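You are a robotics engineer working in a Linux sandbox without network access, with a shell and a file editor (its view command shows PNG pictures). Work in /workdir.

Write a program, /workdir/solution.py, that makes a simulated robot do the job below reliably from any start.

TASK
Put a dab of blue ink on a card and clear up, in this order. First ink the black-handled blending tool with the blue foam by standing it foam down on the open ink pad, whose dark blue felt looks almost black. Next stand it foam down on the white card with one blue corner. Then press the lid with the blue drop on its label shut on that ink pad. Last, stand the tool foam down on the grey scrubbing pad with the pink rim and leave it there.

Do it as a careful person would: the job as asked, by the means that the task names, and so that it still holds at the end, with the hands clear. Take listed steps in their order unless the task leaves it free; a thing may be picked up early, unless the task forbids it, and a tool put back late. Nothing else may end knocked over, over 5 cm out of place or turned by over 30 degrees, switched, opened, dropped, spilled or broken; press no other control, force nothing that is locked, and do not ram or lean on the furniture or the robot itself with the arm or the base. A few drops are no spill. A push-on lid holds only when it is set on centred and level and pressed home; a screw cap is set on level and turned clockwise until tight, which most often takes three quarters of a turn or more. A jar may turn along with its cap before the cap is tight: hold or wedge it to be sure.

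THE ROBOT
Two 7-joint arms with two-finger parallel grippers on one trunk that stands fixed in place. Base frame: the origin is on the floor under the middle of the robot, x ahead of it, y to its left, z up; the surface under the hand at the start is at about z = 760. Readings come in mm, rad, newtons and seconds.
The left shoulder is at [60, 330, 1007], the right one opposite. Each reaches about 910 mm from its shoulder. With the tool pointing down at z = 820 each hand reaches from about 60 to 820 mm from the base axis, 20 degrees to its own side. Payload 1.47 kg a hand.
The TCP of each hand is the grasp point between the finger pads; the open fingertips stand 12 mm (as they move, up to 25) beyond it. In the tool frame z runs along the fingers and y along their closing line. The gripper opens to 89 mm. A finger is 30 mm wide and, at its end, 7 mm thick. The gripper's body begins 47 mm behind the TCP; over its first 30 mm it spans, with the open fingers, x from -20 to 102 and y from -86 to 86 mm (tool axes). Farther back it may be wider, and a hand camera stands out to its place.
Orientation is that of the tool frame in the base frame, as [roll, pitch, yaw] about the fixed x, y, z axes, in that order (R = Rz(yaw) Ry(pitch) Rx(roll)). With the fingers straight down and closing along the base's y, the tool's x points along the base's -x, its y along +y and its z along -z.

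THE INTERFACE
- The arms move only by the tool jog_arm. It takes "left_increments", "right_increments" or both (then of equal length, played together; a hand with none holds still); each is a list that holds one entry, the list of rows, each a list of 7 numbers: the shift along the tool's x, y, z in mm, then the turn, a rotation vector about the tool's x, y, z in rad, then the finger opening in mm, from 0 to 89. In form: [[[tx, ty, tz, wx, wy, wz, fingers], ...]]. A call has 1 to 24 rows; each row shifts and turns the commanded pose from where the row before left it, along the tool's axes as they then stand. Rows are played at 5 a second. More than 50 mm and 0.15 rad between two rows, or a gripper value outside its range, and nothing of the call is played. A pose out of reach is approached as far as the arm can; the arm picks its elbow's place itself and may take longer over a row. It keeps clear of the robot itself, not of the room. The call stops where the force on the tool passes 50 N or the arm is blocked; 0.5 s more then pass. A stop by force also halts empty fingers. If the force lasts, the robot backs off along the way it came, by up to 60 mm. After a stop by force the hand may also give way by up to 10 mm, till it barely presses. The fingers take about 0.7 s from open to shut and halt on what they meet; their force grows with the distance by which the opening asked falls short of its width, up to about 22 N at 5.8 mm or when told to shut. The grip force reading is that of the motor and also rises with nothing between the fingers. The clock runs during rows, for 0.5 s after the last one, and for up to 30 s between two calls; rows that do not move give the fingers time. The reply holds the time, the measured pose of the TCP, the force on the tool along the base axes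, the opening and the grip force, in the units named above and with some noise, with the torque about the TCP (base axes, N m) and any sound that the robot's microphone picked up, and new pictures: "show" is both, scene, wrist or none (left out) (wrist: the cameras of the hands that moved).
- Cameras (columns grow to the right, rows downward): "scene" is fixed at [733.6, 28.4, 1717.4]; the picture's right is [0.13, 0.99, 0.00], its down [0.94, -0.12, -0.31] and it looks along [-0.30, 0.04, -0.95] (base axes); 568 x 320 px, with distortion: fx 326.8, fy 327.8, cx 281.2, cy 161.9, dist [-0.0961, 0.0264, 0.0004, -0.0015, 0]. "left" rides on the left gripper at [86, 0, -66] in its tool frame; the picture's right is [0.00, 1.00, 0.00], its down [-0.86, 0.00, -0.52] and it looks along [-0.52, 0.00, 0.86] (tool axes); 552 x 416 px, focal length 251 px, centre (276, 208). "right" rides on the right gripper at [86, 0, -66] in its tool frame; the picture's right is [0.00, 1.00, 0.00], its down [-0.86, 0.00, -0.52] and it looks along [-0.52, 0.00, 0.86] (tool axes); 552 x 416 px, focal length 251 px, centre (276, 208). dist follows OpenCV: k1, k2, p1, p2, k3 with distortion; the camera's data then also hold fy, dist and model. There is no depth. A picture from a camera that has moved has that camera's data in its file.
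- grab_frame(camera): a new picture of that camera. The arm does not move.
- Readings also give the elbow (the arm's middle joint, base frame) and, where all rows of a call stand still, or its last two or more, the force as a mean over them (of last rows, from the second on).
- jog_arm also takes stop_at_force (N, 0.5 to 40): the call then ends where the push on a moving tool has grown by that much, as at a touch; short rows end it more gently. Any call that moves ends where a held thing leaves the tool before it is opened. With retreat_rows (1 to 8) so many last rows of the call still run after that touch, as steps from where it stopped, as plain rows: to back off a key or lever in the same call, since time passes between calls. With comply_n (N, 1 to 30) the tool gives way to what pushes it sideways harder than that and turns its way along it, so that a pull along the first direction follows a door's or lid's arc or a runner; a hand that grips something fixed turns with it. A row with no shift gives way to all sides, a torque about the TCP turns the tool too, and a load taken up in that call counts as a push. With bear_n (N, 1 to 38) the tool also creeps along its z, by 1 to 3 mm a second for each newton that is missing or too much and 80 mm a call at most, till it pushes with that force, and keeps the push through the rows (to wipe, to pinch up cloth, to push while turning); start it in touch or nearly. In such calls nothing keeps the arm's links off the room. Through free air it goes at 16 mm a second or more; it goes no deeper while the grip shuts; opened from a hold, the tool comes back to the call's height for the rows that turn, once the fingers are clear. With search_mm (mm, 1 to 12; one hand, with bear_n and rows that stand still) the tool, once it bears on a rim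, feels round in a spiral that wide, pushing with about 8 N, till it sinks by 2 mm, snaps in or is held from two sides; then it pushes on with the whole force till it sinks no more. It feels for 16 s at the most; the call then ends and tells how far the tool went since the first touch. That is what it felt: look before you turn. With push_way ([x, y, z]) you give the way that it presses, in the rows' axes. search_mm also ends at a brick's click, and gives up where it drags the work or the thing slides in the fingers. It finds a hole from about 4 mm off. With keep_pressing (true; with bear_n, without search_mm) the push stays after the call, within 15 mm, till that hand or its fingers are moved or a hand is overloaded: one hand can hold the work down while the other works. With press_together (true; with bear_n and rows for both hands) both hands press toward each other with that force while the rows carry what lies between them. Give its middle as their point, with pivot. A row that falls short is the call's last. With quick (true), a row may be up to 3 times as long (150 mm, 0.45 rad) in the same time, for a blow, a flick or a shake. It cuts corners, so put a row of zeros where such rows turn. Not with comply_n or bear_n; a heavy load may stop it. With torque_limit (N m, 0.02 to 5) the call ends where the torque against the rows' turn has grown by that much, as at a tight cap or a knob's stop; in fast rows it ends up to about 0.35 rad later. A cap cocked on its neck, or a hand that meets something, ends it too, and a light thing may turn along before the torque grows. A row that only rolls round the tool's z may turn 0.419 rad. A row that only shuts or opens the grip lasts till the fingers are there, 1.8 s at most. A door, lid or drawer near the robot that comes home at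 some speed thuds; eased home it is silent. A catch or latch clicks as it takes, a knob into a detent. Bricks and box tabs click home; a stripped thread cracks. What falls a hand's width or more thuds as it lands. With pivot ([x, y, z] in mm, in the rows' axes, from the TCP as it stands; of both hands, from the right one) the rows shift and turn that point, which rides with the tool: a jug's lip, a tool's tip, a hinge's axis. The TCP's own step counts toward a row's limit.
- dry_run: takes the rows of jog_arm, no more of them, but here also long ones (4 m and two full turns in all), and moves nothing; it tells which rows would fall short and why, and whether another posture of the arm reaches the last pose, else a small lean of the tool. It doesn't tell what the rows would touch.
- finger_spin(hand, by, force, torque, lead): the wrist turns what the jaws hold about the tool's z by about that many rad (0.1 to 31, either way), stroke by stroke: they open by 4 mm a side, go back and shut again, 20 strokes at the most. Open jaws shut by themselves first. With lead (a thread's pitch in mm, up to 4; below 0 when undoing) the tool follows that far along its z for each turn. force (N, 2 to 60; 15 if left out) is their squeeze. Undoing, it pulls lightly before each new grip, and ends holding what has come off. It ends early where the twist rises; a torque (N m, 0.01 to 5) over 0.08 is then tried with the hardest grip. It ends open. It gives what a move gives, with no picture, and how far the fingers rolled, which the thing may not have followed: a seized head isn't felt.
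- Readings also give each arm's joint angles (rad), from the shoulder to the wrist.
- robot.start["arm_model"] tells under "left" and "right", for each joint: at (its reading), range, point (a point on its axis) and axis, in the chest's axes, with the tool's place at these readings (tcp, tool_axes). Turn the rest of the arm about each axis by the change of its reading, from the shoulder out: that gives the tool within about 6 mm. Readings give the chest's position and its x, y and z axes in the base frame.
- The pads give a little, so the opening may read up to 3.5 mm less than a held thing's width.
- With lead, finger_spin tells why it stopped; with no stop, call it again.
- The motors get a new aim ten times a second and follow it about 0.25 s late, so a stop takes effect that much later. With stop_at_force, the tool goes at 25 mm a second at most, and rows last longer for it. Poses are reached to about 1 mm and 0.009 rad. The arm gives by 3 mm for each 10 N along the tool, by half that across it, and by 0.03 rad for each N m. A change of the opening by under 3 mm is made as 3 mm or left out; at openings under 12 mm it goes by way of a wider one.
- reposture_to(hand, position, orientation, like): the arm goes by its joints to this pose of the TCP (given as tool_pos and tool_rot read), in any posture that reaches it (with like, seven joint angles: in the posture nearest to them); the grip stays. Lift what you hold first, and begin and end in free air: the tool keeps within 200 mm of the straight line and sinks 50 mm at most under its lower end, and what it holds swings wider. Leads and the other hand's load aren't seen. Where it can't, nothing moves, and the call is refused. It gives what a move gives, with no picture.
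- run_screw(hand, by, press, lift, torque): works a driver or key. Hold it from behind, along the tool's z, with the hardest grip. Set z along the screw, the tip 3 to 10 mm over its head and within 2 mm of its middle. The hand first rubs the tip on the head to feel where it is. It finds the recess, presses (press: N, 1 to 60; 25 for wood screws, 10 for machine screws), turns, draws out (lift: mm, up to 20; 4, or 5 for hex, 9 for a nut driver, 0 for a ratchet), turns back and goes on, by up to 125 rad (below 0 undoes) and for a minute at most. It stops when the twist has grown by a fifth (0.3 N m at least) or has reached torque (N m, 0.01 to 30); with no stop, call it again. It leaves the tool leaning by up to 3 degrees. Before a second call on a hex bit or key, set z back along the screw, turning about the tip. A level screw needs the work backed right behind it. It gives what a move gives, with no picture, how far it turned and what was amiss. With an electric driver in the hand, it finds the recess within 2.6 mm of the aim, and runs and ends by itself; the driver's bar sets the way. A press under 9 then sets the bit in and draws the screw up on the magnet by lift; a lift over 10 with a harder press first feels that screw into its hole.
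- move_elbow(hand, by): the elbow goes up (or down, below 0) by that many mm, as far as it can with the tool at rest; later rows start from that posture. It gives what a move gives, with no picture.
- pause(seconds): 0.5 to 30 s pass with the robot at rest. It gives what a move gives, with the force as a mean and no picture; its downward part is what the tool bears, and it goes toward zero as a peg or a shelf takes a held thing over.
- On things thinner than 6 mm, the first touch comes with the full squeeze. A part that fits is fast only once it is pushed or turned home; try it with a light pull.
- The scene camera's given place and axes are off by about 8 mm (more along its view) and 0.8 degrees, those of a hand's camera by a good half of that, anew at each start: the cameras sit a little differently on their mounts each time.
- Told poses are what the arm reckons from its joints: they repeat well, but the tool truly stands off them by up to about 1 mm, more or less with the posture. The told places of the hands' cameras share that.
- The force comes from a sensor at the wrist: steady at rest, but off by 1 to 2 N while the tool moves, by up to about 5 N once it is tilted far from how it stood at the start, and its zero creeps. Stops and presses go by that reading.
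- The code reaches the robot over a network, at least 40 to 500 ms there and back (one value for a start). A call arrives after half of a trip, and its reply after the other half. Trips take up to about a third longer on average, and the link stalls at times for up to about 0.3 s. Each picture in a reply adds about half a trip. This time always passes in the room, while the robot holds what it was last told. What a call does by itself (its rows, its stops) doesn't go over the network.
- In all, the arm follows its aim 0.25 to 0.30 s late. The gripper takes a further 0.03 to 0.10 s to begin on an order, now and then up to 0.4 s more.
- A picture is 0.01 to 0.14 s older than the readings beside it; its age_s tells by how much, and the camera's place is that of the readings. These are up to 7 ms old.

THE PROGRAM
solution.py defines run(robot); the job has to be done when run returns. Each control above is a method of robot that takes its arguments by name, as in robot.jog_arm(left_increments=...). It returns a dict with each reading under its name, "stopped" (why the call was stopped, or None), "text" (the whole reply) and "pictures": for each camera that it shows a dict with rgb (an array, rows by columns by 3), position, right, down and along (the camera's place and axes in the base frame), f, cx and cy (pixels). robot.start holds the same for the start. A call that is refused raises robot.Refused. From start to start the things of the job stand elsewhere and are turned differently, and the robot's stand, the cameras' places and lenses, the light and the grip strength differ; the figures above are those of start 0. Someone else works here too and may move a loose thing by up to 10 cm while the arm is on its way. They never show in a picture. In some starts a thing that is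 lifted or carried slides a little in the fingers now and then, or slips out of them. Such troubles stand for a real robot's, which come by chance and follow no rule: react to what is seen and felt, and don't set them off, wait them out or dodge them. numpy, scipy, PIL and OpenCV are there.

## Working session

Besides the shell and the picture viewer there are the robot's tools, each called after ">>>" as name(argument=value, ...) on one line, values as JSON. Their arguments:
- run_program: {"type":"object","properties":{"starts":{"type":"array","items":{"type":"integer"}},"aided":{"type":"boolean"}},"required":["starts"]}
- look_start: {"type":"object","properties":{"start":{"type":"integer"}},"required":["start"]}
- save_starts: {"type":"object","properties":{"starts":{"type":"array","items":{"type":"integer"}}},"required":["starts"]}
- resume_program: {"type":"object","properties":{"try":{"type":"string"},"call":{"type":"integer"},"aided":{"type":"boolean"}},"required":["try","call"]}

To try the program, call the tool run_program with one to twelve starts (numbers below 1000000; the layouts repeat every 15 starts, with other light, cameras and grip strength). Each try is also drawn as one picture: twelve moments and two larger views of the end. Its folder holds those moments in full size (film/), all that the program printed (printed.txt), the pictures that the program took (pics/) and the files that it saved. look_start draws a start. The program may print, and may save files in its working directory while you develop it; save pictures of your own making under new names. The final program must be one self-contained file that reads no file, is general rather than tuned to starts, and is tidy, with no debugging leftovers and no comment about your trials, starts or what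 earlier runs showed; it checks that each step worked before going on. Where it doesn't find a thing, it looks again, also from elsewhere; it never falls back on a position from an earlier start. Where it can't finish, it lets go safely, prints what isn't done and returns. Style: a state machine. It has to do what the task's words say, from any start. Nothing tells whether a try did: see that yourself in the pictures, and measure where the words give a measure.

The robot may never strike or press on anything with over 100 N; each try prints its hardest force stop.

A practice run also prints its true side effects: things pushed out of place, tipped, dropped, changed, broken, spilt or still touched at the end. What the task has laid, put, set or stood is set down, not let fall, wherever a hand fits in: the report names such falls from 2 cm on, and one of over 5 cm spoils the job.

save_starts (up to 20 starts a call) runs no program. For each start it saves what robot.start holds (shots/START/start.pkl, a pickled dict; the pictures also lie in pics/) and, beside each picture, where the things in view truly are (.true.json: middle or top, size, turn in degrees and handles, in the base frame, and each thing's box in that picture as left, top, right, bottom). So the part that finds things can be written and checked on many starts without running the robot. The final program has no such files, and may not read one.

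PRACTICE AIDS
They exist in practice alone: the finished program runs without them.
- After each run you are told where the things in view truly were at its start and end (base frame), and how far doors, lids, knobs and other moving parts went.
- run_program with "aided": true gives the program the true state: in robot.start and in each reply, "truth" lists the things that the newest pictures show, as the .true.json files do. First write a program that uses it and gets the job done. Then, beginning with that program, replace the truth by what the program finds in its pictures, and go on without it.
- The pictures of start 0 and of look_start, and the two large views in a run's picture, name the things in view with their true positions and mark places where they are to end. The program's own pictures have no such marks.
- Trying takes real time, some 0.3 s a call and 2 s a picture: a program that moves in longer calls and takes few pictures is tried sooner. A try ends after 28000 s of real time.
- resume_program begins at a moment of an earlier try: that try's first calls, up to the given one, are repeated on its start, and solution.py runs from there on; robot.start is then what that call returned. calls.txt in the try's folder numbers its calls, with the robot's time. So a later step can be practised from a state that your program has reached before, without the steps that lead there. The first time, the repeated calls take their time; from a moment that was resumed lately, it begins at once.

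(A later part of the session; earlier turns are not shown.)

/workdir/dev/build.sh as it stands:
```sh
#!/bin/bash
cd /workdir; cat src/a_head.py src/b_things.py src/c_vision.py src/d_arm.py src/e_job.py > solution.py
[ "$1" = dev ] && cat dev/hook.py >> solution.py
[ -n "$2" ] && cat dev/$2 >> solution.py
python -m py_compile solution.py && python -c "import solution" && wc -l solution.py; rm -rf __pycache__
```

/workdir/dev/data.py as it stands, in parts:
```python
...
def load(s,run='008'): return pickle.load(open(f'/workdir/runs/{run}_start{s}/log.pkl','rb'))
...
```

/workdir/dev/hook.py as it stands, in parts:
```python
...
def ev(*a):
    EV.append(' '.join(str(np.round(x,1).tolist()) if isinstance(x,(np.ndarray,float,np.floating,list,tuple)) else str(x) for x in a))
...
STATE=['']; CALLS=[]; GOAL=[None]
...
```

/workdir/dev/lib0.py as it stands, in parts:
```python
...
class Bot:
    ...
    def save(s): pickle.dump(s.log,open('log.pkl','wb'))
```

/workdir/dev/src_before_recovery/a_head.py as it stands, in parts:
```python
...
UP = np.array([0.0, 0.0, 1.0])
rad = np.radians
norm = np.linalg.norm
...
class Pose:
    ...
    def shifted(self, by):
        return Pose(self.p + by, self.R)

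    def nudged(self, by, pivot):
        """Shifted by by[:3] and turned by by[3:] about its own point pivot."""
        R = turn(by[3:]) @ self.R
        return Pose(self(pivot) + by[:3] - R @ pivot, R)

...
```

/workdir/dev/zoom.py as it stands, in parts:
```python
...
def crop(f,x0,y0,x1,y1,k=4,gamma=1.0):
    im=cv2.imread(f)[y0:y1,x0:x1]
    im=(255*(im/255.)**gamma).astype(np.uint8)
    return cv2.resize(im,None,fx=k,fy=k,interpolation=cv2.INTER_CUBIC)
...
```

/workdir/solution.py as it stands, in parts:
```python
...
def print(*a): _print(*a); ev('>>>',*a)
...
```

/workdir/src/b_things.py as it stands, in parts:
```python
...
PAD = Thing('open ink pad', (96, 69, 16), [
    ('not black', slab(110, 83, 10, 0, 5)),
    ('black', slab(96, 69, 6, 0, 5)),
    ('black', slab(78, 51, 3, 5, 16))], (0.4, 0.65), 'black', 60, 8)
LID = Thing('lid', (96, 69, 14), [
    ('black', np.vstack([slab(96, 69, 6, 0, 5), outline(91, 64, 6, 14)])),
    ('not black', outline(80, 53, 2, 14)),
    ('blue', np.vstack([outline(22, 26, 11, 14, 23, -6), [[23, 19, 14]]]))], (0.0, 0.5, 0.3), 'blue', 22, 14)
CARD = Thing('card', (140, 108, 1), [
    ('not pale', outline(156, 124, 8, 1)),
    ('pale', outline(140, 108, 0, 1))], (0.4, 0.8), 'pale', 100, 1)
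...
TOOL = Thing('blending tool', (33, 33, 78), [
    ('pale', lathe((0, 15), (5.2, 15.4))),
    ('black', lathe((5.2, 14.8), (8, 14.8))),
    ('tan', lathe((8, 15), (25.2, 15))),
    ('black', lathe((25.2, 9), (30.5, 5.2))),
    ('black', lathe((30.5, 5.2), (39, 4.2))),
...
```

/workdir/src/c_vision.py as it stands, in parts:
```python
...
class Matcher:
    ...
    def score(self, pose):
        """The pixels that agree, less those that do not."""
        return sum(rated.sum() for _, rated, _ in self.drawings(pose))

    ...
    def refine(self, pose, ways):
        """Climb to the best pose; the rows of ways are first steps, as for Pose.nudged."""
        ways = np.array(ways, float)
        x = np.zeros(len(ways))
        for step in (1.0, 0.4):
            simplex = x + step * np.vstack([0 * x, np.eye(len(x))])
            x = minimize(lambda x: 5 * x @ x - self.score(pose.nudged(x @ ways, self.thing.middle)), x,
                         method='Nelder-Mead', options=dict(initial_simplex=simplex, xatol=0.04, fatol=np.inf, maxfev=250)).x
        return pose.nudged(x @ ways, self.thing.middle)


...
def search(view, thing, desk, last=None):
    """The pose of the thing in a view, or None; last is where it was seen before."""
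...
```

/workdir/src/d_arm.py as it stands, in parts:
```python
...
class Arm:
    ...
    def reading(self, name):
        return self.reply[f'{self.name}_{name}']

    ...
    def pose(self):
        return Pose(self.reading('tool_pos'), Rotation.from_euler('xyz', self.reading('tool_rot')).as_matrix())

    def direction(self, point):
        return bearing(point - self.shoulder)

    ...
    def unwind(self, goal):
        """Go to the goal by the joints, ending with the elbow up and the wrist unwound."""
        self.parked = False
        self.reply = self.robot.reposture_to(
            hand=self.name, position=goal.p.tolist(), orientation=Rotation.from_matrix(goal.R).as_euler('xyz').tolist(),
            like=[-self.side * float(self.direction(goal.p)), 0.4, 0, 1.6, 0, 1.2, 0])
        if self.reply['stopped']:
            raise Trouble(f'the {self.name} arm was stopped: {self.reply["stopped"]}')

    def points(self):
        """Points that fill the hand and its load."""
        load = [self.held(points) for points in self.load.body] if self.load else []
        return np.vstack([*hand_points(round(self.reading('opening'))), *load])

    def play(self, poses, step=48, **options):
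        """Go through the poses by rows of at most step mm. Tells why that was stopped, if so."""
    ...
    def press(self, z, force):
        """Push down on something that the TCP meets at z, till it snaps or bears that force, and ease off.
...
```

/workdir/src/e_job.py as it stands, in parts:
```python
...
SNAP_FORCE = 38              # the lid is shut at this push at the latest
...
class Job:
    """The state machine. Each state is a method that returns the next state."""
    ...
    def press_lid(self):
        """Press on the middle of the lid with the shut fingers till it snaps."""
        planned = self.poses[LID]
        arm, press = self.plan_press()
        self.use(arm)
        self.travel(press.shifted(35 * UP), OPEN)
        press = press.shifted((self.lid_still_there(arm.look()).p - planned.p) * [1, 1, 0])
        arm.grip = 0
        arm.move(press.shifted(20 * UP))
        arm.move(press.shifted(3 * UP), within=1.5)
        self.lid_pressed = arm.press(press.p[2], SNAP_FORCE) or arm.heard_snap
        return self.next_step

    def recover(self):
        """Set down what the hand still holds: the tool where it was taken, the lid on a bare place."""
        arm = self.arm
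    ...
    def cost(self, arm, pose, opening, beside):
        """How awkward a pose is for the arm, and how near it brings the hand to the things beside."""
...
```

```bash
cd /workdir && for s in 1 3 10; do echo == $s; sed -n '/inspect_tool/,$p' runs/028_start$s/events.txt | grep -E "^[a-z]|BESIDE|release at|>>>|pressed" | cut -c1-70 | sed 's/ call .*//; s/tilt.*//' | tr -s ' ' | tr '\n' '|' ; echo; done
```

```text
== 1
inspect_tool r|take_tool r| BESIDE open ink pad [600.8, 105.8, 760.0]|place_tool r| release at [600.4, 106.5, 761.1] |inspect_tool r|>>> Done: stand the tool on the card|inspect_lid r|take_lid l|seat_lid l| release at [646.4, 163.0, 766.6] |inspect_lid l|press_lid l| pressed True snap True|inspect_lid l|>>> Done: press the lid shut on the ink pad|inspect_tool l|take_tool r|place_tool r| release at [630.0, -244.4, 776.0] |inspect_tool r|>>> Done: leave the tool on the scrubbing pad|finish r|>>> All done.|
== 3
inspect_tool r|take_tool r| BESIDE open ink pad [629.0, 176.3, 760.0]|place_tool r|>>> place_tool: the place for the tool is out of reach|recover r| release at [744.5, -101.1, 780.1] |inspect_tool r|take_tool r|place_tool r| release at [628.7, 177.0, 760.6] |inspect_tool r|>>> Done: stand the tool on the card|inspect_lid r|take_lid l|seat_lid l|>>> seat_lid: the ink pad is out of reach|recover l| release at [540.2, 8.0, 760.3] |inspect_lid l|take_lid l|make_room l|take_tool l|place_tool l| release at [738.1, -53.4, 763.0] |inspect_lid l|take_lid l|seat_lid l| release at [640.7, 123.7, 766.2] |inspect_lid l|press_lid l| pressed True snap True|inspect_lid l|>>> Done: press the lid shut on the ink pad|inspect_tool l|take_tool r|place_tool r| release at [569.6, -329.1, 777.8] |inspect_tool r|>>> Done: leave the tool on the scrubbing pad|finish r|>>>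 All done.|
== 10
inspect_tool r|take_tool r| BESIDE open ink pad [680.1, 43.7, 760.0]|place_tool r| release at [680.2, 44.7, 760.7] |inspect_tool r|>>> Done: stand the tool on the card|inspect_lid r|take_lid r|seat_lid l|>>> seat_lid: the ink pad is out of reach|recover l| release at [572.2, -0.3, 760.2] |inspect_lid l|take_lid l|make_room l|take_tool l|place_tool r| release at [787.1, -103.9, 761.8] |inspect_lid r|take_lid r|seat_lid l| release at [746.4, 64.5, 767.4] |inspect_lid l|press_lid l| pressed True snap True|inspect_lid l|>>> Done: press the lid shut on the ink pad|inspect_tool l|take_tool l|place_tool r| release at [594.9, -199.6, 777.1] |inspect_tool r|>>> Done: leave the tool on the scrubbing pad|finish r|>>> All done.|
```

```bash
cd /workdir && dev/build.sh && awk 'length>118{print FILENAME":"FNR": "length": "$0}' src/*.py; python -m pyflakes solution.py 2>&1 | head; python - <<'EOF'
import re,ast
s=open('/workdir/solution.py').read(); t=ast.parse(s)
names=set()
for n in ast.walk(t):
    if isinstance(n,(ast.FunctionDef,ast.ClassDef)): names.add(n.name)
    if isinstance(n,ast.Assign):
        for x in n.targets:
            for y in ast.walk(x):
                if isinstance(y,ast.Name): names.add(y.id)
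                if isinstance(y,ast.Attribute): names.add(y.attr)
print([n for n in names if len(re.findall(r'\b'+n+r'\b',s))<2])
EOF
```

```text
1361 solution.py
src/c_vision.py:233: 125:                          method='Nelder-Mead', options=dict(initial_simplex=simplex, xatol=0.04, fatol=np.inf, maxfev=250)).x
src/d_arm.py:115: 120:             hand=self.name, position=goal.p.tolist(), orientation=Rotation.from_matrix(goal.R).as_euler('xyz').tolist(),
src/e_job.py:496: 120:         cost = norm(points - [570, 0, self.desk], axis=1) + 0.5 * norm(points - near, axis=1) - 8 * np.minimum(room, 80)
src/e_job.py:585: 120:         for yaw, lean, shift, roll in itertools.product((0, np.pi), (15, 24, 33, 42, 50), (0, 15, 30, -15), rad(rolls)):
python3.13: No module named pyflakes
['__mul__', '__call__']
```

```bash
cd /workdir && python - <<'EOF'
import re
def sub(f,a,b):
    s=open(f).read(); assert s.count(a)==1,(f,a,s.count(a)); open(f,'w').write(s.replace(a,b))
sub('src/c_vision.py',"""            simplex = x + step * np.vstack([0 * x, np.eye(len(x))])
            x = minimize(lambda x: 5 * x @ x - self.score(pose.nudged(x @ ways, self.thing.middle)), x,
                         method='Nelder-Mead', options=dict(initial_simplex=simplex, xatol=0.04, fatol=np.inf, maxfev=250)).x
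""","""            simplex = x + step * np.vstack([0 * x, np.eye(len(x))])
            options = dict(initial_simplex=simplex, xatol=0.04, fatol=np.inf, maxfev=250)
            x = minimize(lambda x: 5 * x @ x - self.score(pose.nudged(x @ ways, self.thing.middle)), x,
                         method='Nelder-Mead', options=options).x
""")
sub('src/d_arm.py',"""        self.reply = self.robot.reposture_to(
            hand=self.name, position=goal.p.tolist(), orientation=Rotation.from_matrix(goal.R).as_euler('xyz').tolist(),
            like=[-self.side * float(self.direction(goal.p)), 0.4, 0, 1.6, 0, 1.2, 0])
""","""        angles = Rotation.from_matrix(goal.R).as_euler('xyz').tolist()
        roomy = [-self.side * float(self.direction(goal.p)), 0.4, 0, 1.6, 0, 1.2, 0]
        self.reply = self.robot.reposture_to(hand=self.name, position=goal.p.tolist(), orientation=angles, like=roomy)
""")
sub('src/e_job.py',"""        cost = norm(points - [570, 0, self.desk], axis=1) + 0.5 * norm(points - near, axis=1) - 8 * np.minimum(room, 80)
        return points[cost.argmin()]
""","""        remote = norm(points - [570, 0, self.desk], axis=1) + 0.5 * norm(points - near, axis=1)
        return points[np.argmin(remote - 8 * np.minimum(room, 80))]
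""")
sub('src/e_job.py',"""        for yaw, lean, shift, roll in itertools.product((0, np.pi), (15, 24, 33, 42, 50), (0, 15, 30, -15), rad(rolls)):
""","""        leans, shifts = (15, 24, 33, 42, 50), (0, 15, 30, -15)
        for yaw, lean, shift, roll in itertools.product((0, np.pi), leans, shifts, rad(rolls)):
""")
sub('src/e_job.py',"""        self.lid_pressed = arm.press(press.p[2], SNAP_FORCE) or arm.heard_snap
        return self.next_step
""","""        self.lid_pressed = arm.press(press.p[2], SNAP_FORCE) or arm.heard_snap
        if arm.heard_snap:
            print('The lid snapped home.')
        return self.next_step
""")
EOF
dev/build.sh; ls runs/028_start1; head -5 runs/028_start1/calls.txt; grep -c . runs/028_start1/calls.txt; grep -i snap runs/028_start1/calls.txt | head -2; ls runs/028_start1/film runs/028_start1/pics | head -30
```

```text
1365 solution.py
calls.txt
events.txt
film
film.png
log.pkl
moves.txt
pics
printed.txt
solution.py
1 3.7 s reposture_to
2 7.6 s reposture_to
3 10.2 s jog_arm
4 10.3 s grab_frame
5 12.0 s reposture_to
136
runs/028_start1/film:
00_0s.png
01_21s.png
02_35s.png
03_56s.png
04_76s.png
05_98s.png
06_114s.png
07_138s.png
08_168s.png
09_198s.png
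10_222s.png
11_255s.png

runs/028_start1/pics:
000_left.json
000_left.png
000_right.json
000_right.png
000_scene.json
000_scene.png
005_left.json
005_left.png
009_left.json
009_left.png
013_left.json
013_left.png
015_left.json
015_left.png
018_left.json
```

>>> run_program(starts=[101,202,303,404,505,606])

```text
start 101: the program ran to its end; ended at 282 s after 153 calls; force stops 0; side effects: none; picture: runs/029_start101/film.png
truly, at the start (base frame, mm): blending tool for blue ink middle [703.0, -106.0, 773.0], turned -84.0 degrees; blue ink pad middle [634.0, 89.0, 768.0], turned 81.0 degrees; white card with a blue corner middle [689.0, -24.0, 761.0], its own corners [[620.0, 31.0, 760.0], [619.0, -77.0, 760.0], [759.0, -78.0, 760.0], [759.0, 30.0, 760.0]], 100% lying open; stamp scrubbing pad middle [532.0, -141.0, 767.0], turned 14.0 degrees; blue foam pad middle [742.0, -101.0, 779.0], turned -84.0 degrees; ink roller middle [667.0, -470.0, 767.0], turned -90.0 degrees
truly, at the end (base frame, mm): blending tool for blue ink middle [531.0, -137.0, 816.0], turned -163.0 degrees; blue ink pad middle [631.0, 96.0, 768.0], turned 81.0 degrees; white card with a blue corner middle [689.0, -24.0, 761.0], its own corners [[620.0, 31.0, 760.0], [619.0, -77.0, 760.0], [759.0, -78.0, 760.0], [759.0, 30.0, 760.0]], 100% lying open; stamp scrubbing pad middle [532.0, -141.0, 767.0], turned 14.0 degrees; stamping platform lid middle [678.0, 680.0, 773.0], turned to -0.5 degrees (shut 0.0, open 171.0); ink roller middle [667.0, -470.0, 767.0], turned -90.0 degrees; stamping platform middle [681.0, 680.0, 769.0], turned -90.0 degrees; craft heat tool middle [696.0, -585.0, 785.0], turned -90.0 degrees; cream card middle [670.0, 465.0, 761.0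], its own corners [[602.0, 521.0, 760.0], [598.0, 413.0, 760.0], [738.0, 408.0, 760.0], [742.0, 516.0, 760.0]], 100% lying open; heat tool switch middle [755.0, -586.0, 815.0], turned to -12.0 degrees (shut -12.0, open 12.0); seal embosser middle [687.0, -790.0, 803.0], turned -90.0 degrees; rubber roller middle [734.0, -470.0, 776.0], turned to 1.8 degrees (shut 0.0, open 360.0)
truly, parts that move: heat tool switch turns from -12 (shut) to 12 (open) degrees: -12 at the start, -12 to -12 on the way, -12 at the end; rubber roller turns from 0 (shut) to 360 (open) degrees: 1.8 at the start, 1.8 to 1.8 on the way, 1.8 at the end; stamping platform lid turns from 0 (shut) to 171 (open) degrees: -0.5 at the start, -0.5 to -0.5 on the way, -0.5 at the end
Done: stand the tool on the ink pad
Done: stand the tool on the card
The lid snapped home.
Done: press the lid shut on the ink pad
Done: leave the tool on the scrubbing pad
All done.

start 202: the program ran to its end; ended at 337 s after 158 calls; force stops 0; side effects: none; picture: runs/029_start202/film.png
truly, at the start (base frame, mm): blending tool for blue ink middle [753.0, -156.0, 773.0], turned -84.0 degrees; blue ink pad middle [665.0, 48.0, 768.0], turned -7.0 degrees; white card with a blue corner middle [739.0, -74.0, 761.0], its own corners [[670.0, -19.0, 760.0], [669.0, -127.0, 760.0], [809.0, -128.0, 760.0], [809.0, -20.0, 760.0]], 100% lying open; stamp scrubbing pad middle [577.0, -208.0, 767.0], turned -161.0 degrees
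truly, at the end (base frame, mm): blending tool for blue ink middle [574.0, -210.0, 816.0], turned -164.0 degrees; white card with a blue corner middle [739.0, -74.0, 761.0], its own corners [[670.0, -19.0, 760.0], [669.0, -127.0, 760.0], [809.0, -128.0, 760.0], [809.0, -20.0, 760.0]], 100% lying open; stamp scrubbing pad middle [577.0, -208.0, 767.0], turned -161.0 degrees; ink roller middle [717.0, -520.0, 767.0], turned -90.0 degrees; stamping platform lid middle [728.0, 630.0, 773.0], turned to -0.5 degrees (shut 0.0, open 171.0); stamping platform middle [731.0, 630.0, 769.0], turned -90.0 degrees; embosser lever middle [717.0, -840.0, 875.0], turned to -0.0 degrees (shut 0.0, open 33.0); craft heat tool middle [746.0, -635.0, 785.0], turned -90.0 degrees; cream card middle [720.0, 415.0, 761.0], its own corners [[652.0, 471.0, 760.0], [648.0, 363.0, 760.0], [788.0, 358.0, 760.0], [792.0, 466.0, 760.0]], 100% lying open; heat tool switch middle [805.0, -636.0, 815.0], turned to -12.0 degrees (shut -12.0, open 12.0); rubber roller middle [784.0, -520.0, 776.0], turned to 1.8 degrees (shut 0.0, open 360.0)
truly, parts that move: embosser lever turns from 0 (shut) to 33 (open) degrees: -0 at the start, -0 to -0 on the way, -0 at the end; heat tool switch turns from -12 (shut) to 12 (open) degrees: -12 at the start, -12 to -12 on the way, -12 at the end; rubber roller turns from 0 (shut) to 360 (open) degrees: 1.8 at the start, 1.8 to 1.8 on the way, 1.8 at the end; stamping platform lid turns from 0 (shut) to 171 (open) degrees: -0.5 at the start, -0.5 to -0.5 on the way, -0.5 at the end
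Done: stand the tool on the ink pad
Done: stand the tool on the card
The lid snapped home.
Done: press the lid shut on the ink pad
Done: leave the tool on the scrubbing pad
All done.

start 303: the program ran to its end; ended at 309 s after 156 calls; force stops 0; side effects: none; picture: runs/029_start303/film.png
truly, at the start (base frame, mm): blending tool for blue ink middle [703.0, -106.0, 773.0], turned -84.0 degrees; blue ink pad middle [645.0, 119.0, 768.0], turned -163.0 degrees; white card with a blue corner middle [689.0, -24.0, 761.0], its own corners [[620.0, 31.0, 760.0], [619.0, -77.0, 760.0], [759.0, -78.0, 760.0], [759.0, 30.0, 760.0]], 100% lying open; stamp scrubbing pad middle [570.0, -329.0, 767.0], turned 46.0 degrees; ink roller middle [667.0, -470.0, 767.0], turned -90.0 degrees; blue foam pad middle [742.0, -101.0, 779.0], turned -84.0 degrees; blue ink pad lid middle [784.0, 151.0, 767.0], turned -64.0 degrees
truly, at the end (base frame, mm): blending tool for blue ink middle [571.0, -331.0, 816.0], turned -163.0 degrees; white card with a blue corner middle [689.0, -23.0, 761.0], its own corners [[619.0, 31.0, 760.0], [619.0, -77.0, 760.0], [759.0, -78.0, 760.0], [759.0, 30.0, 760.0]], 100% lying open; stamp scrubbing pad middle [570.0, -329.0, 767.0], turned 46.0 degrees; ink roller middle [667.0, -470.0, 767.0], turned -90.0 degrees; stamping platform lid middle [678.0, 680.0, 773.0], turned to -0.5 degrees (shut 0.0, open 171.0); stamping platform middle [681.0, 680.0, 769.0], turned -90.0 degrees; craft heat tool middle [696.0, -585.0, 785.0], turned -90.0 degrees; cream card middle [670.0, 465.0, 761.0], its own corners [[602.0, 521.0, 760.0], [598.0, 413.0, 760.0], [738.0, 408.0, 760.0], [742.0, 516.0, 760.0]], 100% lying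 open; blue foam pad middle [571.0, -331.0, 777.0], turned -163.0 degrees; rubber roller middle [734.0, -470.0, 776.0], turned to 1.8 degrees (shut 0.0, open 360.0)
truly, parts that move: heat tool switch turns from -12 (shut) to 12 (open) degrees: -12 at the start, -12 to -12 on the way, -12 at the end; rubber roller turns from 0 (shut) to 360 (open) degrees: 1.8 at the start, 1.8 to 1.8 on the way, 1.8 at the end; stamping platform lid turns from 0 (shut) to 171 (open) degrees: -0.5 at the start, -0.5 to -0.5 on the way, -0.5 at the end
Done: stand the tool on the ink pad
Done: stand the tool on the card
The lid snapped home.
Done: press the lid shut on the ink pad
Done: leave the tool on the scrubbing pad
All done.

start 404: the program ran to its end; ended at 293 s after 156 calls; force stops 0; side effects: none; picture: runs/029_start404/film.png
truly, at the start (base frame, mm): blending tool for blue ink middle [703.0, -106.0, 773.0], turned -84.0 degrees; blue ink pad middle [662.0, 122.0, 768.0], turned 53.0 degrees; white card with a blue corner middle [689.0, -24.0, 761.0], its own corners [[620.0, 31.0, 760.0], [619.0, -77.0, 760.0], [759.0, -78.0, 760.0], [759.0, 30.0, 760.0]], 100% lying open; stamp scrubbing pad middle [525.0, -260.0, 767.0], turned 169.0 degrees
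truly, at the end (base frame, mm): blending tool for blue ink middle [523.0, -258.0, 816.0], turned -171.0 degrees; white card with a blue corner middle [689.0, -23.0, 761.0], its own corners [[620.0, 31.0, 760.0], [620.0, -77.0, 760.0], [759.0, -78.0, 760.0], [759.0, 30.0, 760.0]], 100% lying open; stamp scrubbing pad middle [525.0, -260.0, 767.0], turned 169.0 degrees; embosser lever middle [667.0, -790.0, 875.0], turned to -0.0 degrees (shut 0.0, open 33.0); ink roller middle [667.0, -470.0, 767.0], turned -90.0 degrees; stamping platform lid middle [678.0, 680.0, 773.0], turned to -0.5 degrees (shut 0.0, open 171.0); stamping platform middle [681.0, 680.0, 769.0], turned -90.0 degrees; craft heat tool middle [696.0, -585.0, 785.0], turned -90.0 degrees; cream card middle [670.0, 465.0, 761.0], its own corners [[602.0, 521.0, 760.0], [598.0, 413.0, 760.0], [738.0, 408.0, 760.0], [742.0, 516.0, 760.0]], 100% lying open; heat tool switch middle [755.0, -586.0, 815.0], turned to -12.0 degrees (shut -12.0, open 12.0); seal embosser middle [687.0, -790.0, 803.0], turned -90.0 degrees; rubber roller middle [734.0, -470.0, 776.0], turned to 1.8 degrees (shut 0.0, open 360.0); embosser die middle [710.0, -790.0, 783.0], slid to -0.0 (shut 0.0, open 8.0); blue foam pad middle [523.0, -258.0, 777.0], turned -171.0 degrees
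truly, parts that move: embosser lever turns from 0 (shut) to 33 (open) degrees: -0 at the start, -0 to -0 on the way, -0 at the end; heat tool switch turns from -12 (shut) to 12 (open) degrees: -12 at the start, -12 to -12 on the way, -12 at the end; embosser die slides from 0 (shut) to 8 (open) mm: -0 at the start, -0 to -0 on the way, -0 at the end; rubber roller turns from 0 (shut) to 360 (open) degrees: 1.8 at the start, 1.8 to 1.8 on the way, 1.8 at the end; stamping platform lid turns from 0 (shut) to 171 (open) degrees: -0.5 at the start, -0.5 to -0.5 on the way, -0.5 at the end
Done: stand the tool on the ink pad
Done: stand the tool on the card
The lid snapped home.
Done: press the lid shut on the ink pad
Done: leave the tool on the scrubbing pad
All done.

start 505: the program ran to its end; ended at 358 s after 163 calls; force stops 0; side effects: none; picture: runs/029_start505/film.png
truly, at the start (base frame, mm): blending tool for blue ink middle [753.0, -156.0, 773.0], turned -84.0 degrees; blue ink pad middle [745.0, 58.0, 768.0], turned -59.0 degrees; white card with a blue corner middle [739.0, -74.0, 761.0], its own corners [[670.0, -19.0, 760.0], [669.0, -127.0, 760.0], [809.0, -128.0, 760.0], [809.0, -20.0, 760.0]], 100% lying open; stamp scrubbing pad middle [596.0, -200.0, 767.0], turned 160.0 degrees; blue ink pad lid middle [834.0, 101.0, 767.0], turned -64.0 degrees; cream card middle [720.0, 415.0, 761.0], its own corners [[652.0, 471.0, 760.0], [648.0, 363.0, 760.0], [788.0, 358.0, 760.0], [792.0, 466.0, 760.0]], 100% lying open
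truly, at the end (base frame, mm): blending tool for blue ink middle [595.0, -199.0, 816.0], turned 174.0 degrees; white card with a blue corner middle [739.0, -73.0, 761.0], its own corners [[669.0, -19.0, 760.0], [669.0, -127.0, 760.0], [809.0, -127.0, 760.0], [809.0, -19.0, 760.0]], 100% lying open; stamp scrubbing pad middle [596.0, -200.0, 767.0], turned 160.0 degrees; ink roller middle [717.0, -520.0, 767.0], turned -90.0 degrees; stamping platform lid middle [728.0, 630.0, 773.0], turned to -0.5 degrees (shut 0.0, open 171.0); stamping platform middle [731.0, 630.0, 769.0], turned -90.0 degrees; craft heat tool middle [746.0, -635.0, 785.0], turned -90.0 degrees; cream card middle [720.0, 415.0, 761.0], its own corners [[652.0, 471.0, 760.0], [648.0, 363.0, 760.0], [788.0, 358.0, 760.0], [792.0, 466.0, 760.0]], 100% lying open; heat tool switch middle [805.0, -636.0, 815.0], turned to -12.0 degrees (shut -12.0, open 12.0); rubber roller middle [784.0, -520.0, 776.0], turned to 1.8 degrees (shut 0.0, open 360.0)
truly, parts that move: heat tool switch turns from -12 (shut) to 12 (open) degrees: -12 at the start, -12 to -12 on the way, -12 at the end; rubber roller turns from 0 (shut) to 360 (open) degrees: 1.8 at the start, 1.8 to 1.8 on the way, 1.8 at the end; stamping platform lid turns from 0 (shut) to 171 (open) degrees: -0.5 at the start, -0.5 to -0.5 on the way, -0.5 at the end
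Done: stand the tool on the ink pad
Done: stand the tool on the card
The lid snapped home.
Done: press the lid shut on the ink pad
Done: leave the tool on the scrubbing pad
All done.

start 606: the program ran to its end; ended at 273 s after 151 calls; force stops 0; side effects: none; picture: runs/029_start606/film.png
truly, at the start (base frame, mm): blending tool for blue ink middle [703.0, -106.0, 773.0], turned -84.0 degrees; blue ink pad middle [609.0, 91.0, 768.0], turned 123.0 degrees; white card with a blue corner middle [689.0, -24.0, 761.0], its own corners [[620.0, 31.0, 760.0], [619.0, -77.0, 760.0], [759.0, -78.0, 760.0], [759.0, 30.0, 760.0]], 100% lying open; stamp scrubbing pad middle [486.0, -268.0, 767.0], turned -133.0 degrees; blue foam pad middle [742.0, -101.0, 779.0], turned -84.0 degrees; blue ink pad lid middle [784.0, 151.0, 767.0], turned -64.0 degrees; ink roller middle [667.0, -470.0, 767.0], turned -90.0 degrees
truly, at the end (base frame, mm): blending tool for blue ink middle [484.0, -270.0, 816.0], turned -155.0 degrees; white card with a blue corner middle [689.0, -24.0, 761.0], its own corners [[619.0, 31.0, 760.0], [619.0, -77.0, 760.0], [759.0, -78.0, 760.0], [759.0, 30.0, 760.0]], 100% lying open; stamp scrubbing pad middle [486.0, -268.0, 767.0], turned -133.0 degrees; ink roller middle [667.0, -470.0, 767.0], turned -90.0 degrees; cream card middle [670.0, 465.0, 761.0], its own corners [[602.0, 521.0, 760.0], [598.0, 413.0, 760.0], [738.0, 408.0, 760.0], [742.0, 516.0, 760.0]], 100% lying open; blue foam pad middle [484.0, -270.0, 777.0], turned -155.0 degrees; rubber roller middle [734.0, -470.0, 776.0], turned to 1.8 degrees (shut 0.0, open 360.0)
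truly, parts that move: heat tool switch turns from -12 (shut) to 12 (open) degrees: -12 at the start, -12 to -12 on the way, -12 at the end; rubber roller turns from 0 (shut) to 360 (open) degrees: 1.8 at the start, 1.8 to 1.8 on the way, 1.8 at the end; stamping platform lid turns from 0 (shut) to 171 (open) degrees: -0.5 at the start, -0.5 to -0.5 on the way, -0.5 at the end
Done: stand the tool on the ink pad
Done: stand the tool on the card
The lid snapped home.
Done: press the lid shut on the ink pad
Done: leave the tool on the scrubbing pad
All done.
```

```bash
cd /workdir && ls runs/029_start101/pics | grep png | tr '\n' ' '; cat runs/029_start101/pics/$(ls runs/029_start101/pics | grep json | tail -1) | head -c 600; echo; python -c "
from PIL import Image
import glob
for f in sorted(glob.glob('runs/029_start101/film/*'))[-1:]: print(f,Image.open(f).size)"
```

```text
000_left.png 000_right.png 000_scene.png 005_left.png 009_left.png 013_left.png 015_left.png 018_left.png 021_left.png 028_right.png 032_right.png 036_right.png 039_right.png 041_right.png 044_right.png 050_right.png 052_right.png 056_right.png 058_right.png 067_right.png 077_right.png 079_right.png 083_right.png 085_right.png 092_right.png 099_right.png 101_right.png 107_left.png 111_left.png 113_left.png 120_left.png 122_left.png 130_left.png 134_left.png 150_left.png 153_left.png 155_left.png 158_left.png 160_left.png 167_left.png 177_right.png 182_right.png {"position": [627.7, -95.1, 975.9], "right": [0.3819, -0.9242, -0.0037], "down": [-0.8293, -0.3445, 0.4399], "along": [-0.4079, -0.1649, -0.898], "f": 250.7, "cx": 276.0, "cy": 208.0, "age_s": 0.043}
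runs/029_start101/film/11_282s.png (640, 400)
```

View /workdir/runs/029_start101/film.png

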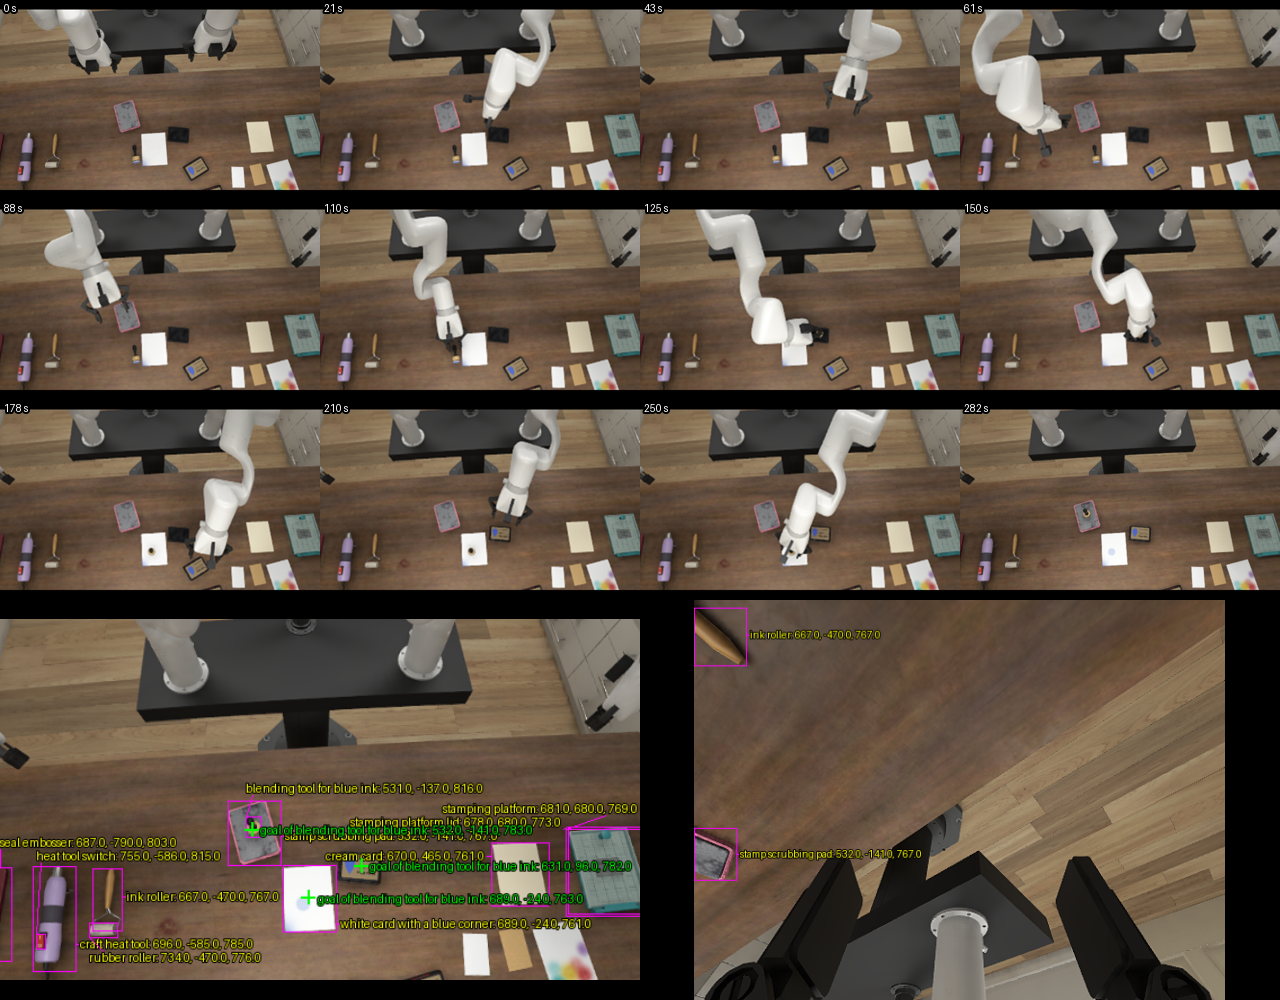

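```bash
cd /workdir && cat > dev/ends.py <<'EOF'
import sys,glob,re,os
from PIL import Image,ImageDraw
runs=[d for p in sys.argv[1:] for d in sorted(glob.glob(f'/workdir/runs/{p}*'))]
W,H=300,226
sheet=Image.new('RGB',(W*3+362,H*len(runs)))
for r,d in enumerate(runs):
    pics=sorted(f for f in glob.glob(d+'/pics/*.png') if not os.path.basename(f).startswith('000'))
    num=[int(os.path.basename(f)[:3]) for f in pics]
    k=max(range(len(pics)//2,len(pics)),key=lambda i:num[i]-num[i-1])
    ims=[pics[min(17,len(pics)-1)],pics[k],pics[-1]]
    for c,f in enumerate(ims):
        im=Image.open(f).convert('RGB'); im=im.crop((126,90,426,316)); sheet.paste(im,(c*W,r*H))
    end=Image.open(sorted(glob.glob(d+'/film/*'))[-1]).convert('RGB').crop((110,90,560,371)).resize((362,H),Image.LANCZOS)
    sheet.paste(end,(3*W,r*H))
    ImageDraw.Draw(sheet).text((3,r*H+3),os.path.basename(d),fill='yellow')
sheet.save('/workdir/dev/ends.png')
EOF
python dev/ends.py 029
```

```text
(no output)
```

View /workdir/dev/ends.png

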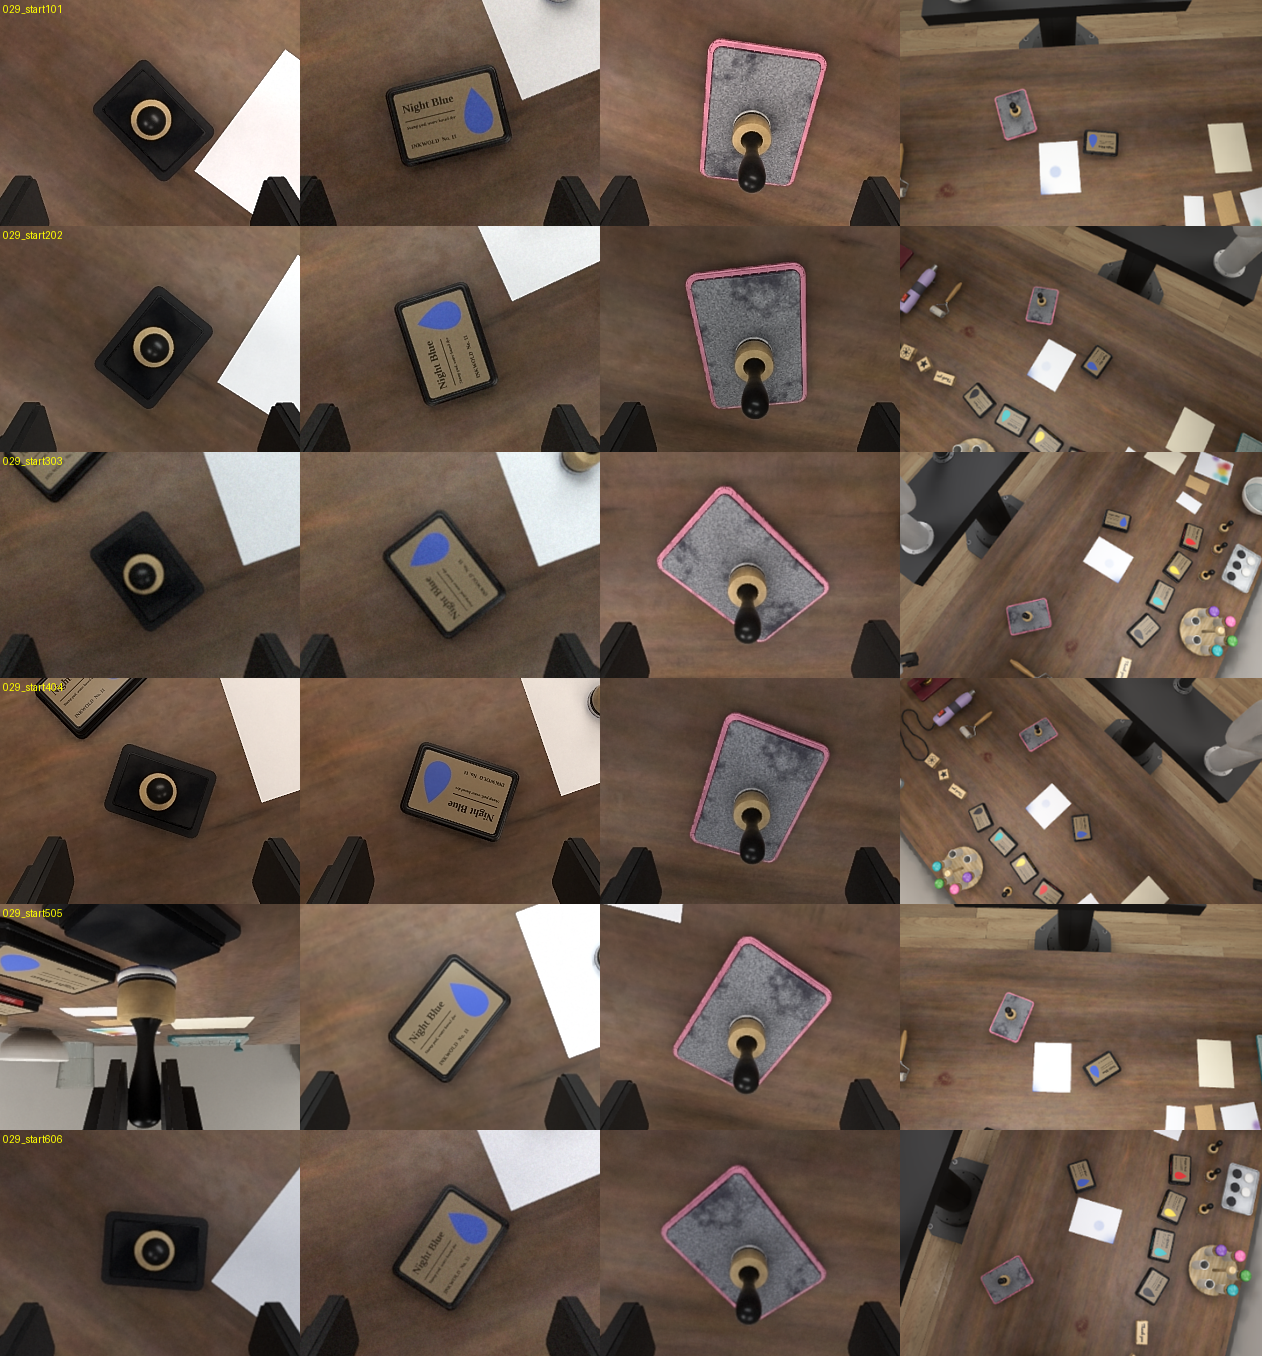

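```bash
cd /workdir && python - <<'EOF'
import glob,os,json
import numpy as np, cv2
from PIL import Image
cards={101:(689,-24),202:(739,-74),303:(689,-24),404:(689,-24),505:(739,-74),606:(689,-24)}
rows=[]
for s,c in cards.items():
    d=f'runs/029_start{s}'
    pics=sorted(glob.glob(d+'/pics/*.png'))[-4:]
    tiles=[]
    for f in pics:
        j=json.load(open(f[:-4]+'.json')); im=np.array(Image.open(f).convert('RGB'))
        g=np.dstack(np.meshgrid(c[0]+np.arange(-90,90,1.),c[1]+np.arange(-80,80,1.),761.))
        q=(g-j['position'])@np.array([j['right'],j['down'],j['along']]).T
        px=np.array([j['cx'],j['cy']])+j['f']*q[...,:2]/np.maximum(q[...,2:],1e-3)
        tiles.append(cv2.remap(im,px.astype(np.float32),None,cv2.INTER_LINEAR))
    e=np.array(Image.open(sorted(glob.glob(d+'/film/*'))[-1]).convert('RGB'))
    m=(e.min(2)>200).astype(np.uint8); m[:, :200]=0; m[:,450:]=0; m[:120]=0;m[330:]=0
    n,l,st,ce=cv2.connectedComponentsWithStats(m); k=1+st[1:,4].argmax(); x,y=ce[k].astype(int)
    t=cv2.resize(e[y-40:y+40,x-45:x+45],(180,160),interpolation=cv2.INTER_CUBIC)
    tiles+= [t,np.uint8(np.clip((t.astype(float)-200)*255/55,0,255))]
    print(s,e[y,x],e[y-12:y+12,x-12:x+12].reshape(-1,3).min(0))
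    rows.append(np.hstack(tiles))
Image.fromarray(np.vstack(rows)).save('dev/a.png')
EOF
```

```text
101 [235 239 246] [209 220 241]
202 [240 241 243] [227 233 240]
303 [245 248 253] [239 243 252]
404 [232 234 244] [163 143 133]
505 [255 255 255] [254 255 255]
606 [241 241 245] [210 218 239]
```

View /workdir/dev/a.png

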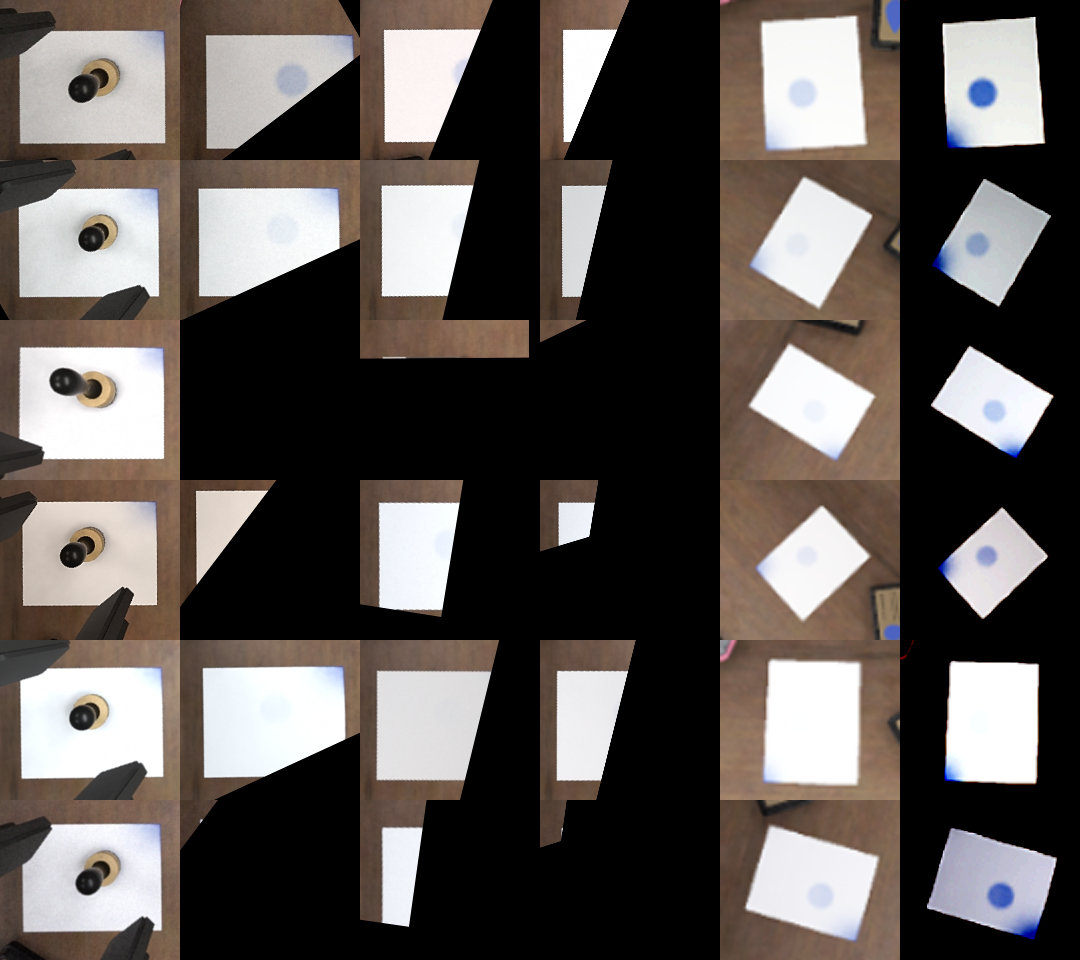

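```bash
cd /workdir && cat > dev/dab.py <<'EOF'
import glob,sys,re,os
import numpy as np, cv2
from PIL import Image
def dab(d):
    e=np.array(Image.open(sorted(glob.glob(d+'/film/*'))[-1]).convert('RGB'))
    m=(e.min(2)>185).astype(np.uint8); m[:, :200]=0; m[:,450:]=0; m[:120]=0;m[340:]=0
    n,l,st,ce=cv2.connectedComponentsWithStats(m); k=1+st[1:,4].argmax()
    mask=np.zeros_like(m); cv2.fillConvexPoly(mask,cv2.convexHull(np.argwhere(l==k)[:,::-1].astype(np.int32)),1)
    inner=cv2.distanceTransform(mask,cv2.DIST_L2,5); core=inner>0.5*inner.max()
    r=cv2.blur(e[...,0].astype(np.float32),(5,5)); w=np.median(r[inner>4])
    return w, w-r[core].min()
if __name__=='__main__':
  for p in sys.argv[1:]:
    for d in sorted(glob.glob(f'/workdir/runs/{p}*')):
        w,c=dab(d); extra=''
        if os.path.exists(d+'/moves.txt'):
            L=open(d+'/moves.txt').read().split('\n')
            t=lambda l:float(re.search(r' t ([\d.]+)',l).group(1))
            T=[i for i,l in enumerate(L) if 'place_tool' in l and 'stopped' in l]
            for i in T[:2]:
                g=[j for j in range(i+1,len(L)) if 'place_tool' in L[j] and 'grip 0' in L[j]]
                extra+=f" | F {re.search(r' F (.*?) T',L[i]).group(1)} off {re.search(r'off (.*?) F',L[i]).group(1)} stood {t(L[g[0]])-t(L[i]) if g else 0:.0f}s"
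        print(os.path.basename(d),f'white {w:.0f} dab {c:.0f}',extra)
EOF
python dev/dab.py 021 026 027 029
```

```text
021_start12 white 248 dab 8  | F [-0.1, 0.4, 1.3] off [0.3, 0.3, 9.6] stood 31s | F [-0.2, -0.1, 0.6] off [0.5, -0.4, 8.8] stood 101s
021_start14 white 250 dab 48  | F [0.1, 0.1, 0.5] off [0.7, 1.1, 8.7] stood 29s | F [0.0, 0.2, 1.0] off [0.4, -0.5, 9.6] stood 90s
021_start4 white 250 dab 28  | F [-0.8, -0.3, 1.7] off [0.4, 0.7, 9.5] stood 27s | F [-0.2, 0.6, 0.8] off [0.8, -0.5, 9.9] stood 105s
021_start6 white 244 dab 18  | F [-0.9, -0.2, 0.4] off [0.4, 0.7, 9.3] stood 29s | F [-0.1, -0.1, 1.3] off [-0.3, 0.4, 9.6] stood 103s
021_start8 white 244 dab 17  | F [0.5, 0.3, 0.8] off [-0.3, 0.9, 9.1] stood 27s | F [0.5, 0.0, 1.0] off [0.6, 0.5, 8.0] stood 95s
026_start2 white 243 dab 8  | F [-1.4, 0.4, 0.2] off [0.0, 0.4, 9.0] stood 28s | F [0.1, -0.2, 0.9] off [0.3, 0.2, 9.9] stood 181s
027_start0 white 248 dab 25  | F [0.3, 0.4, 0.8] off [-0.1, 1.5, 9.2] stood 28s | F [0.6, 0.1, 0.4] off [0.4, -0.5, 10.8] stood 191s
027_start1 white 242 dab 13  | F [-0.3, 1.3, 1.5] off [0.3, 0.9, 9.3] stood 28s | F [0.3, -0.3, 0.7] off [0.4, -0.3, 10.4] stood 161s
027_start13 white 250 dab 5  | F [-0.5, -0.3, 1.4] off [0.1, 0.4, 9.1] stood 27s | F [0.0, 0.0, 1.0] off [0.7, -0.2, 8.4] stood 147s
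027_start14 white 251 dab 8  | F [0.2, 0.1, 1.1] off [0.5, -0.2, 8.8] stood 27s | F [0.1, 0.3, 1.1] off [0.0, -0.5, 7.1] stood 165s
027_start4 white 250 dab 42  | F [-1.0, -0.4, 1.7] off [0.3, -0.2, 8.8] stood 27s | F [-0.4, 0.7, 1.0] off [0.7, 0.5, 10.4] stood 199s
027_start6 white 244 dab 45  | F [-1.3, -0.6, 0.8] off [0.0, 0.7, 9.4] stood 29s | F [0.4, 0.1, 1.0] off [0.7, 0.2, 10.4] stood 165s
027_start7 white 244 dab 9  | F [0.2, 0.3, 1.3] off [-0.6, 0.7, 10.0] stood 26s | F [0.3, 0.2, 1.1] off [0.4, 0.0, 9.9] stood 153s
027_start9 white 244 dab 13  | F [0.0, 0.3, 0.5] off [0.6, 0.4, 8.0] stood 26s | F [0.4, 0.3, 0.5] off [0.4, 1.4, 9.4] stood 178s
029_start101 white 249 dab 38 
029_start202 white 240 dab 11 
029_start303 white 251 dab 11 
029_start404 white 247 dab 17 
029_start505 white 255 dab 1 
029_start606 white 239 dab 26 
```

```bash
cd /workdir && cat > dev/x_ink.py <<'EOF'


# ---- press the held tool on pad and card with set forces; no lid step
TABLE={(587,107):(9,0),(645,119):(0,9),(588,119):(9,9),(609,91):(5,5),(614,126):(0,0),(578,59):(15,15)}
FORCES=[None]
_rel=Job.release
def release(self):
    arm=self.arm
    if FORCES[0] is None:
        c=np.array(self.robot.start and TRUTH['blue ink pad']['centre'][:2])
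        FORCES[0]=TABLE[min(TABLE,key=lambda k:norm(c-k))]; print('forces',FORCES[0])
    f={PAD:FORCES[0][0],CARD:FORCES[0][1]}.get(self.placed_on,0)
    if arm.load is TOOL and f and STATE[0]=='place_tool':
        start=arm.pose; idle=np.array(arm.reading('force')); log=[]
        for k in range(14):
            arm.play([arm.pose.shifted(-1.2*UP)]*3); load=arm.reading('force')-idle
            log.append((round(start.p[2]-arm.pose.p[2],1),load.round(1).tolist()))
            if load[2]>f: break
        arm.play([arm.pose]*4); log.append(arm.reading('force')); arm.play([start,start]); log.append(arm.reading('force'))
        ev('   INK',self.placed_on.name,str(log))
    return _rel(self)
Job.release=release
_ns=Job.next_step
def next_step(self):
    if self.todo and self.todo[0] is LID: self.todo.pop(0); self.tries=0
    return _ns(self)
Job.next_step=next_step
EOF
dev/build.sh dev x_ink.py
```

```text
1478 solution.py
```

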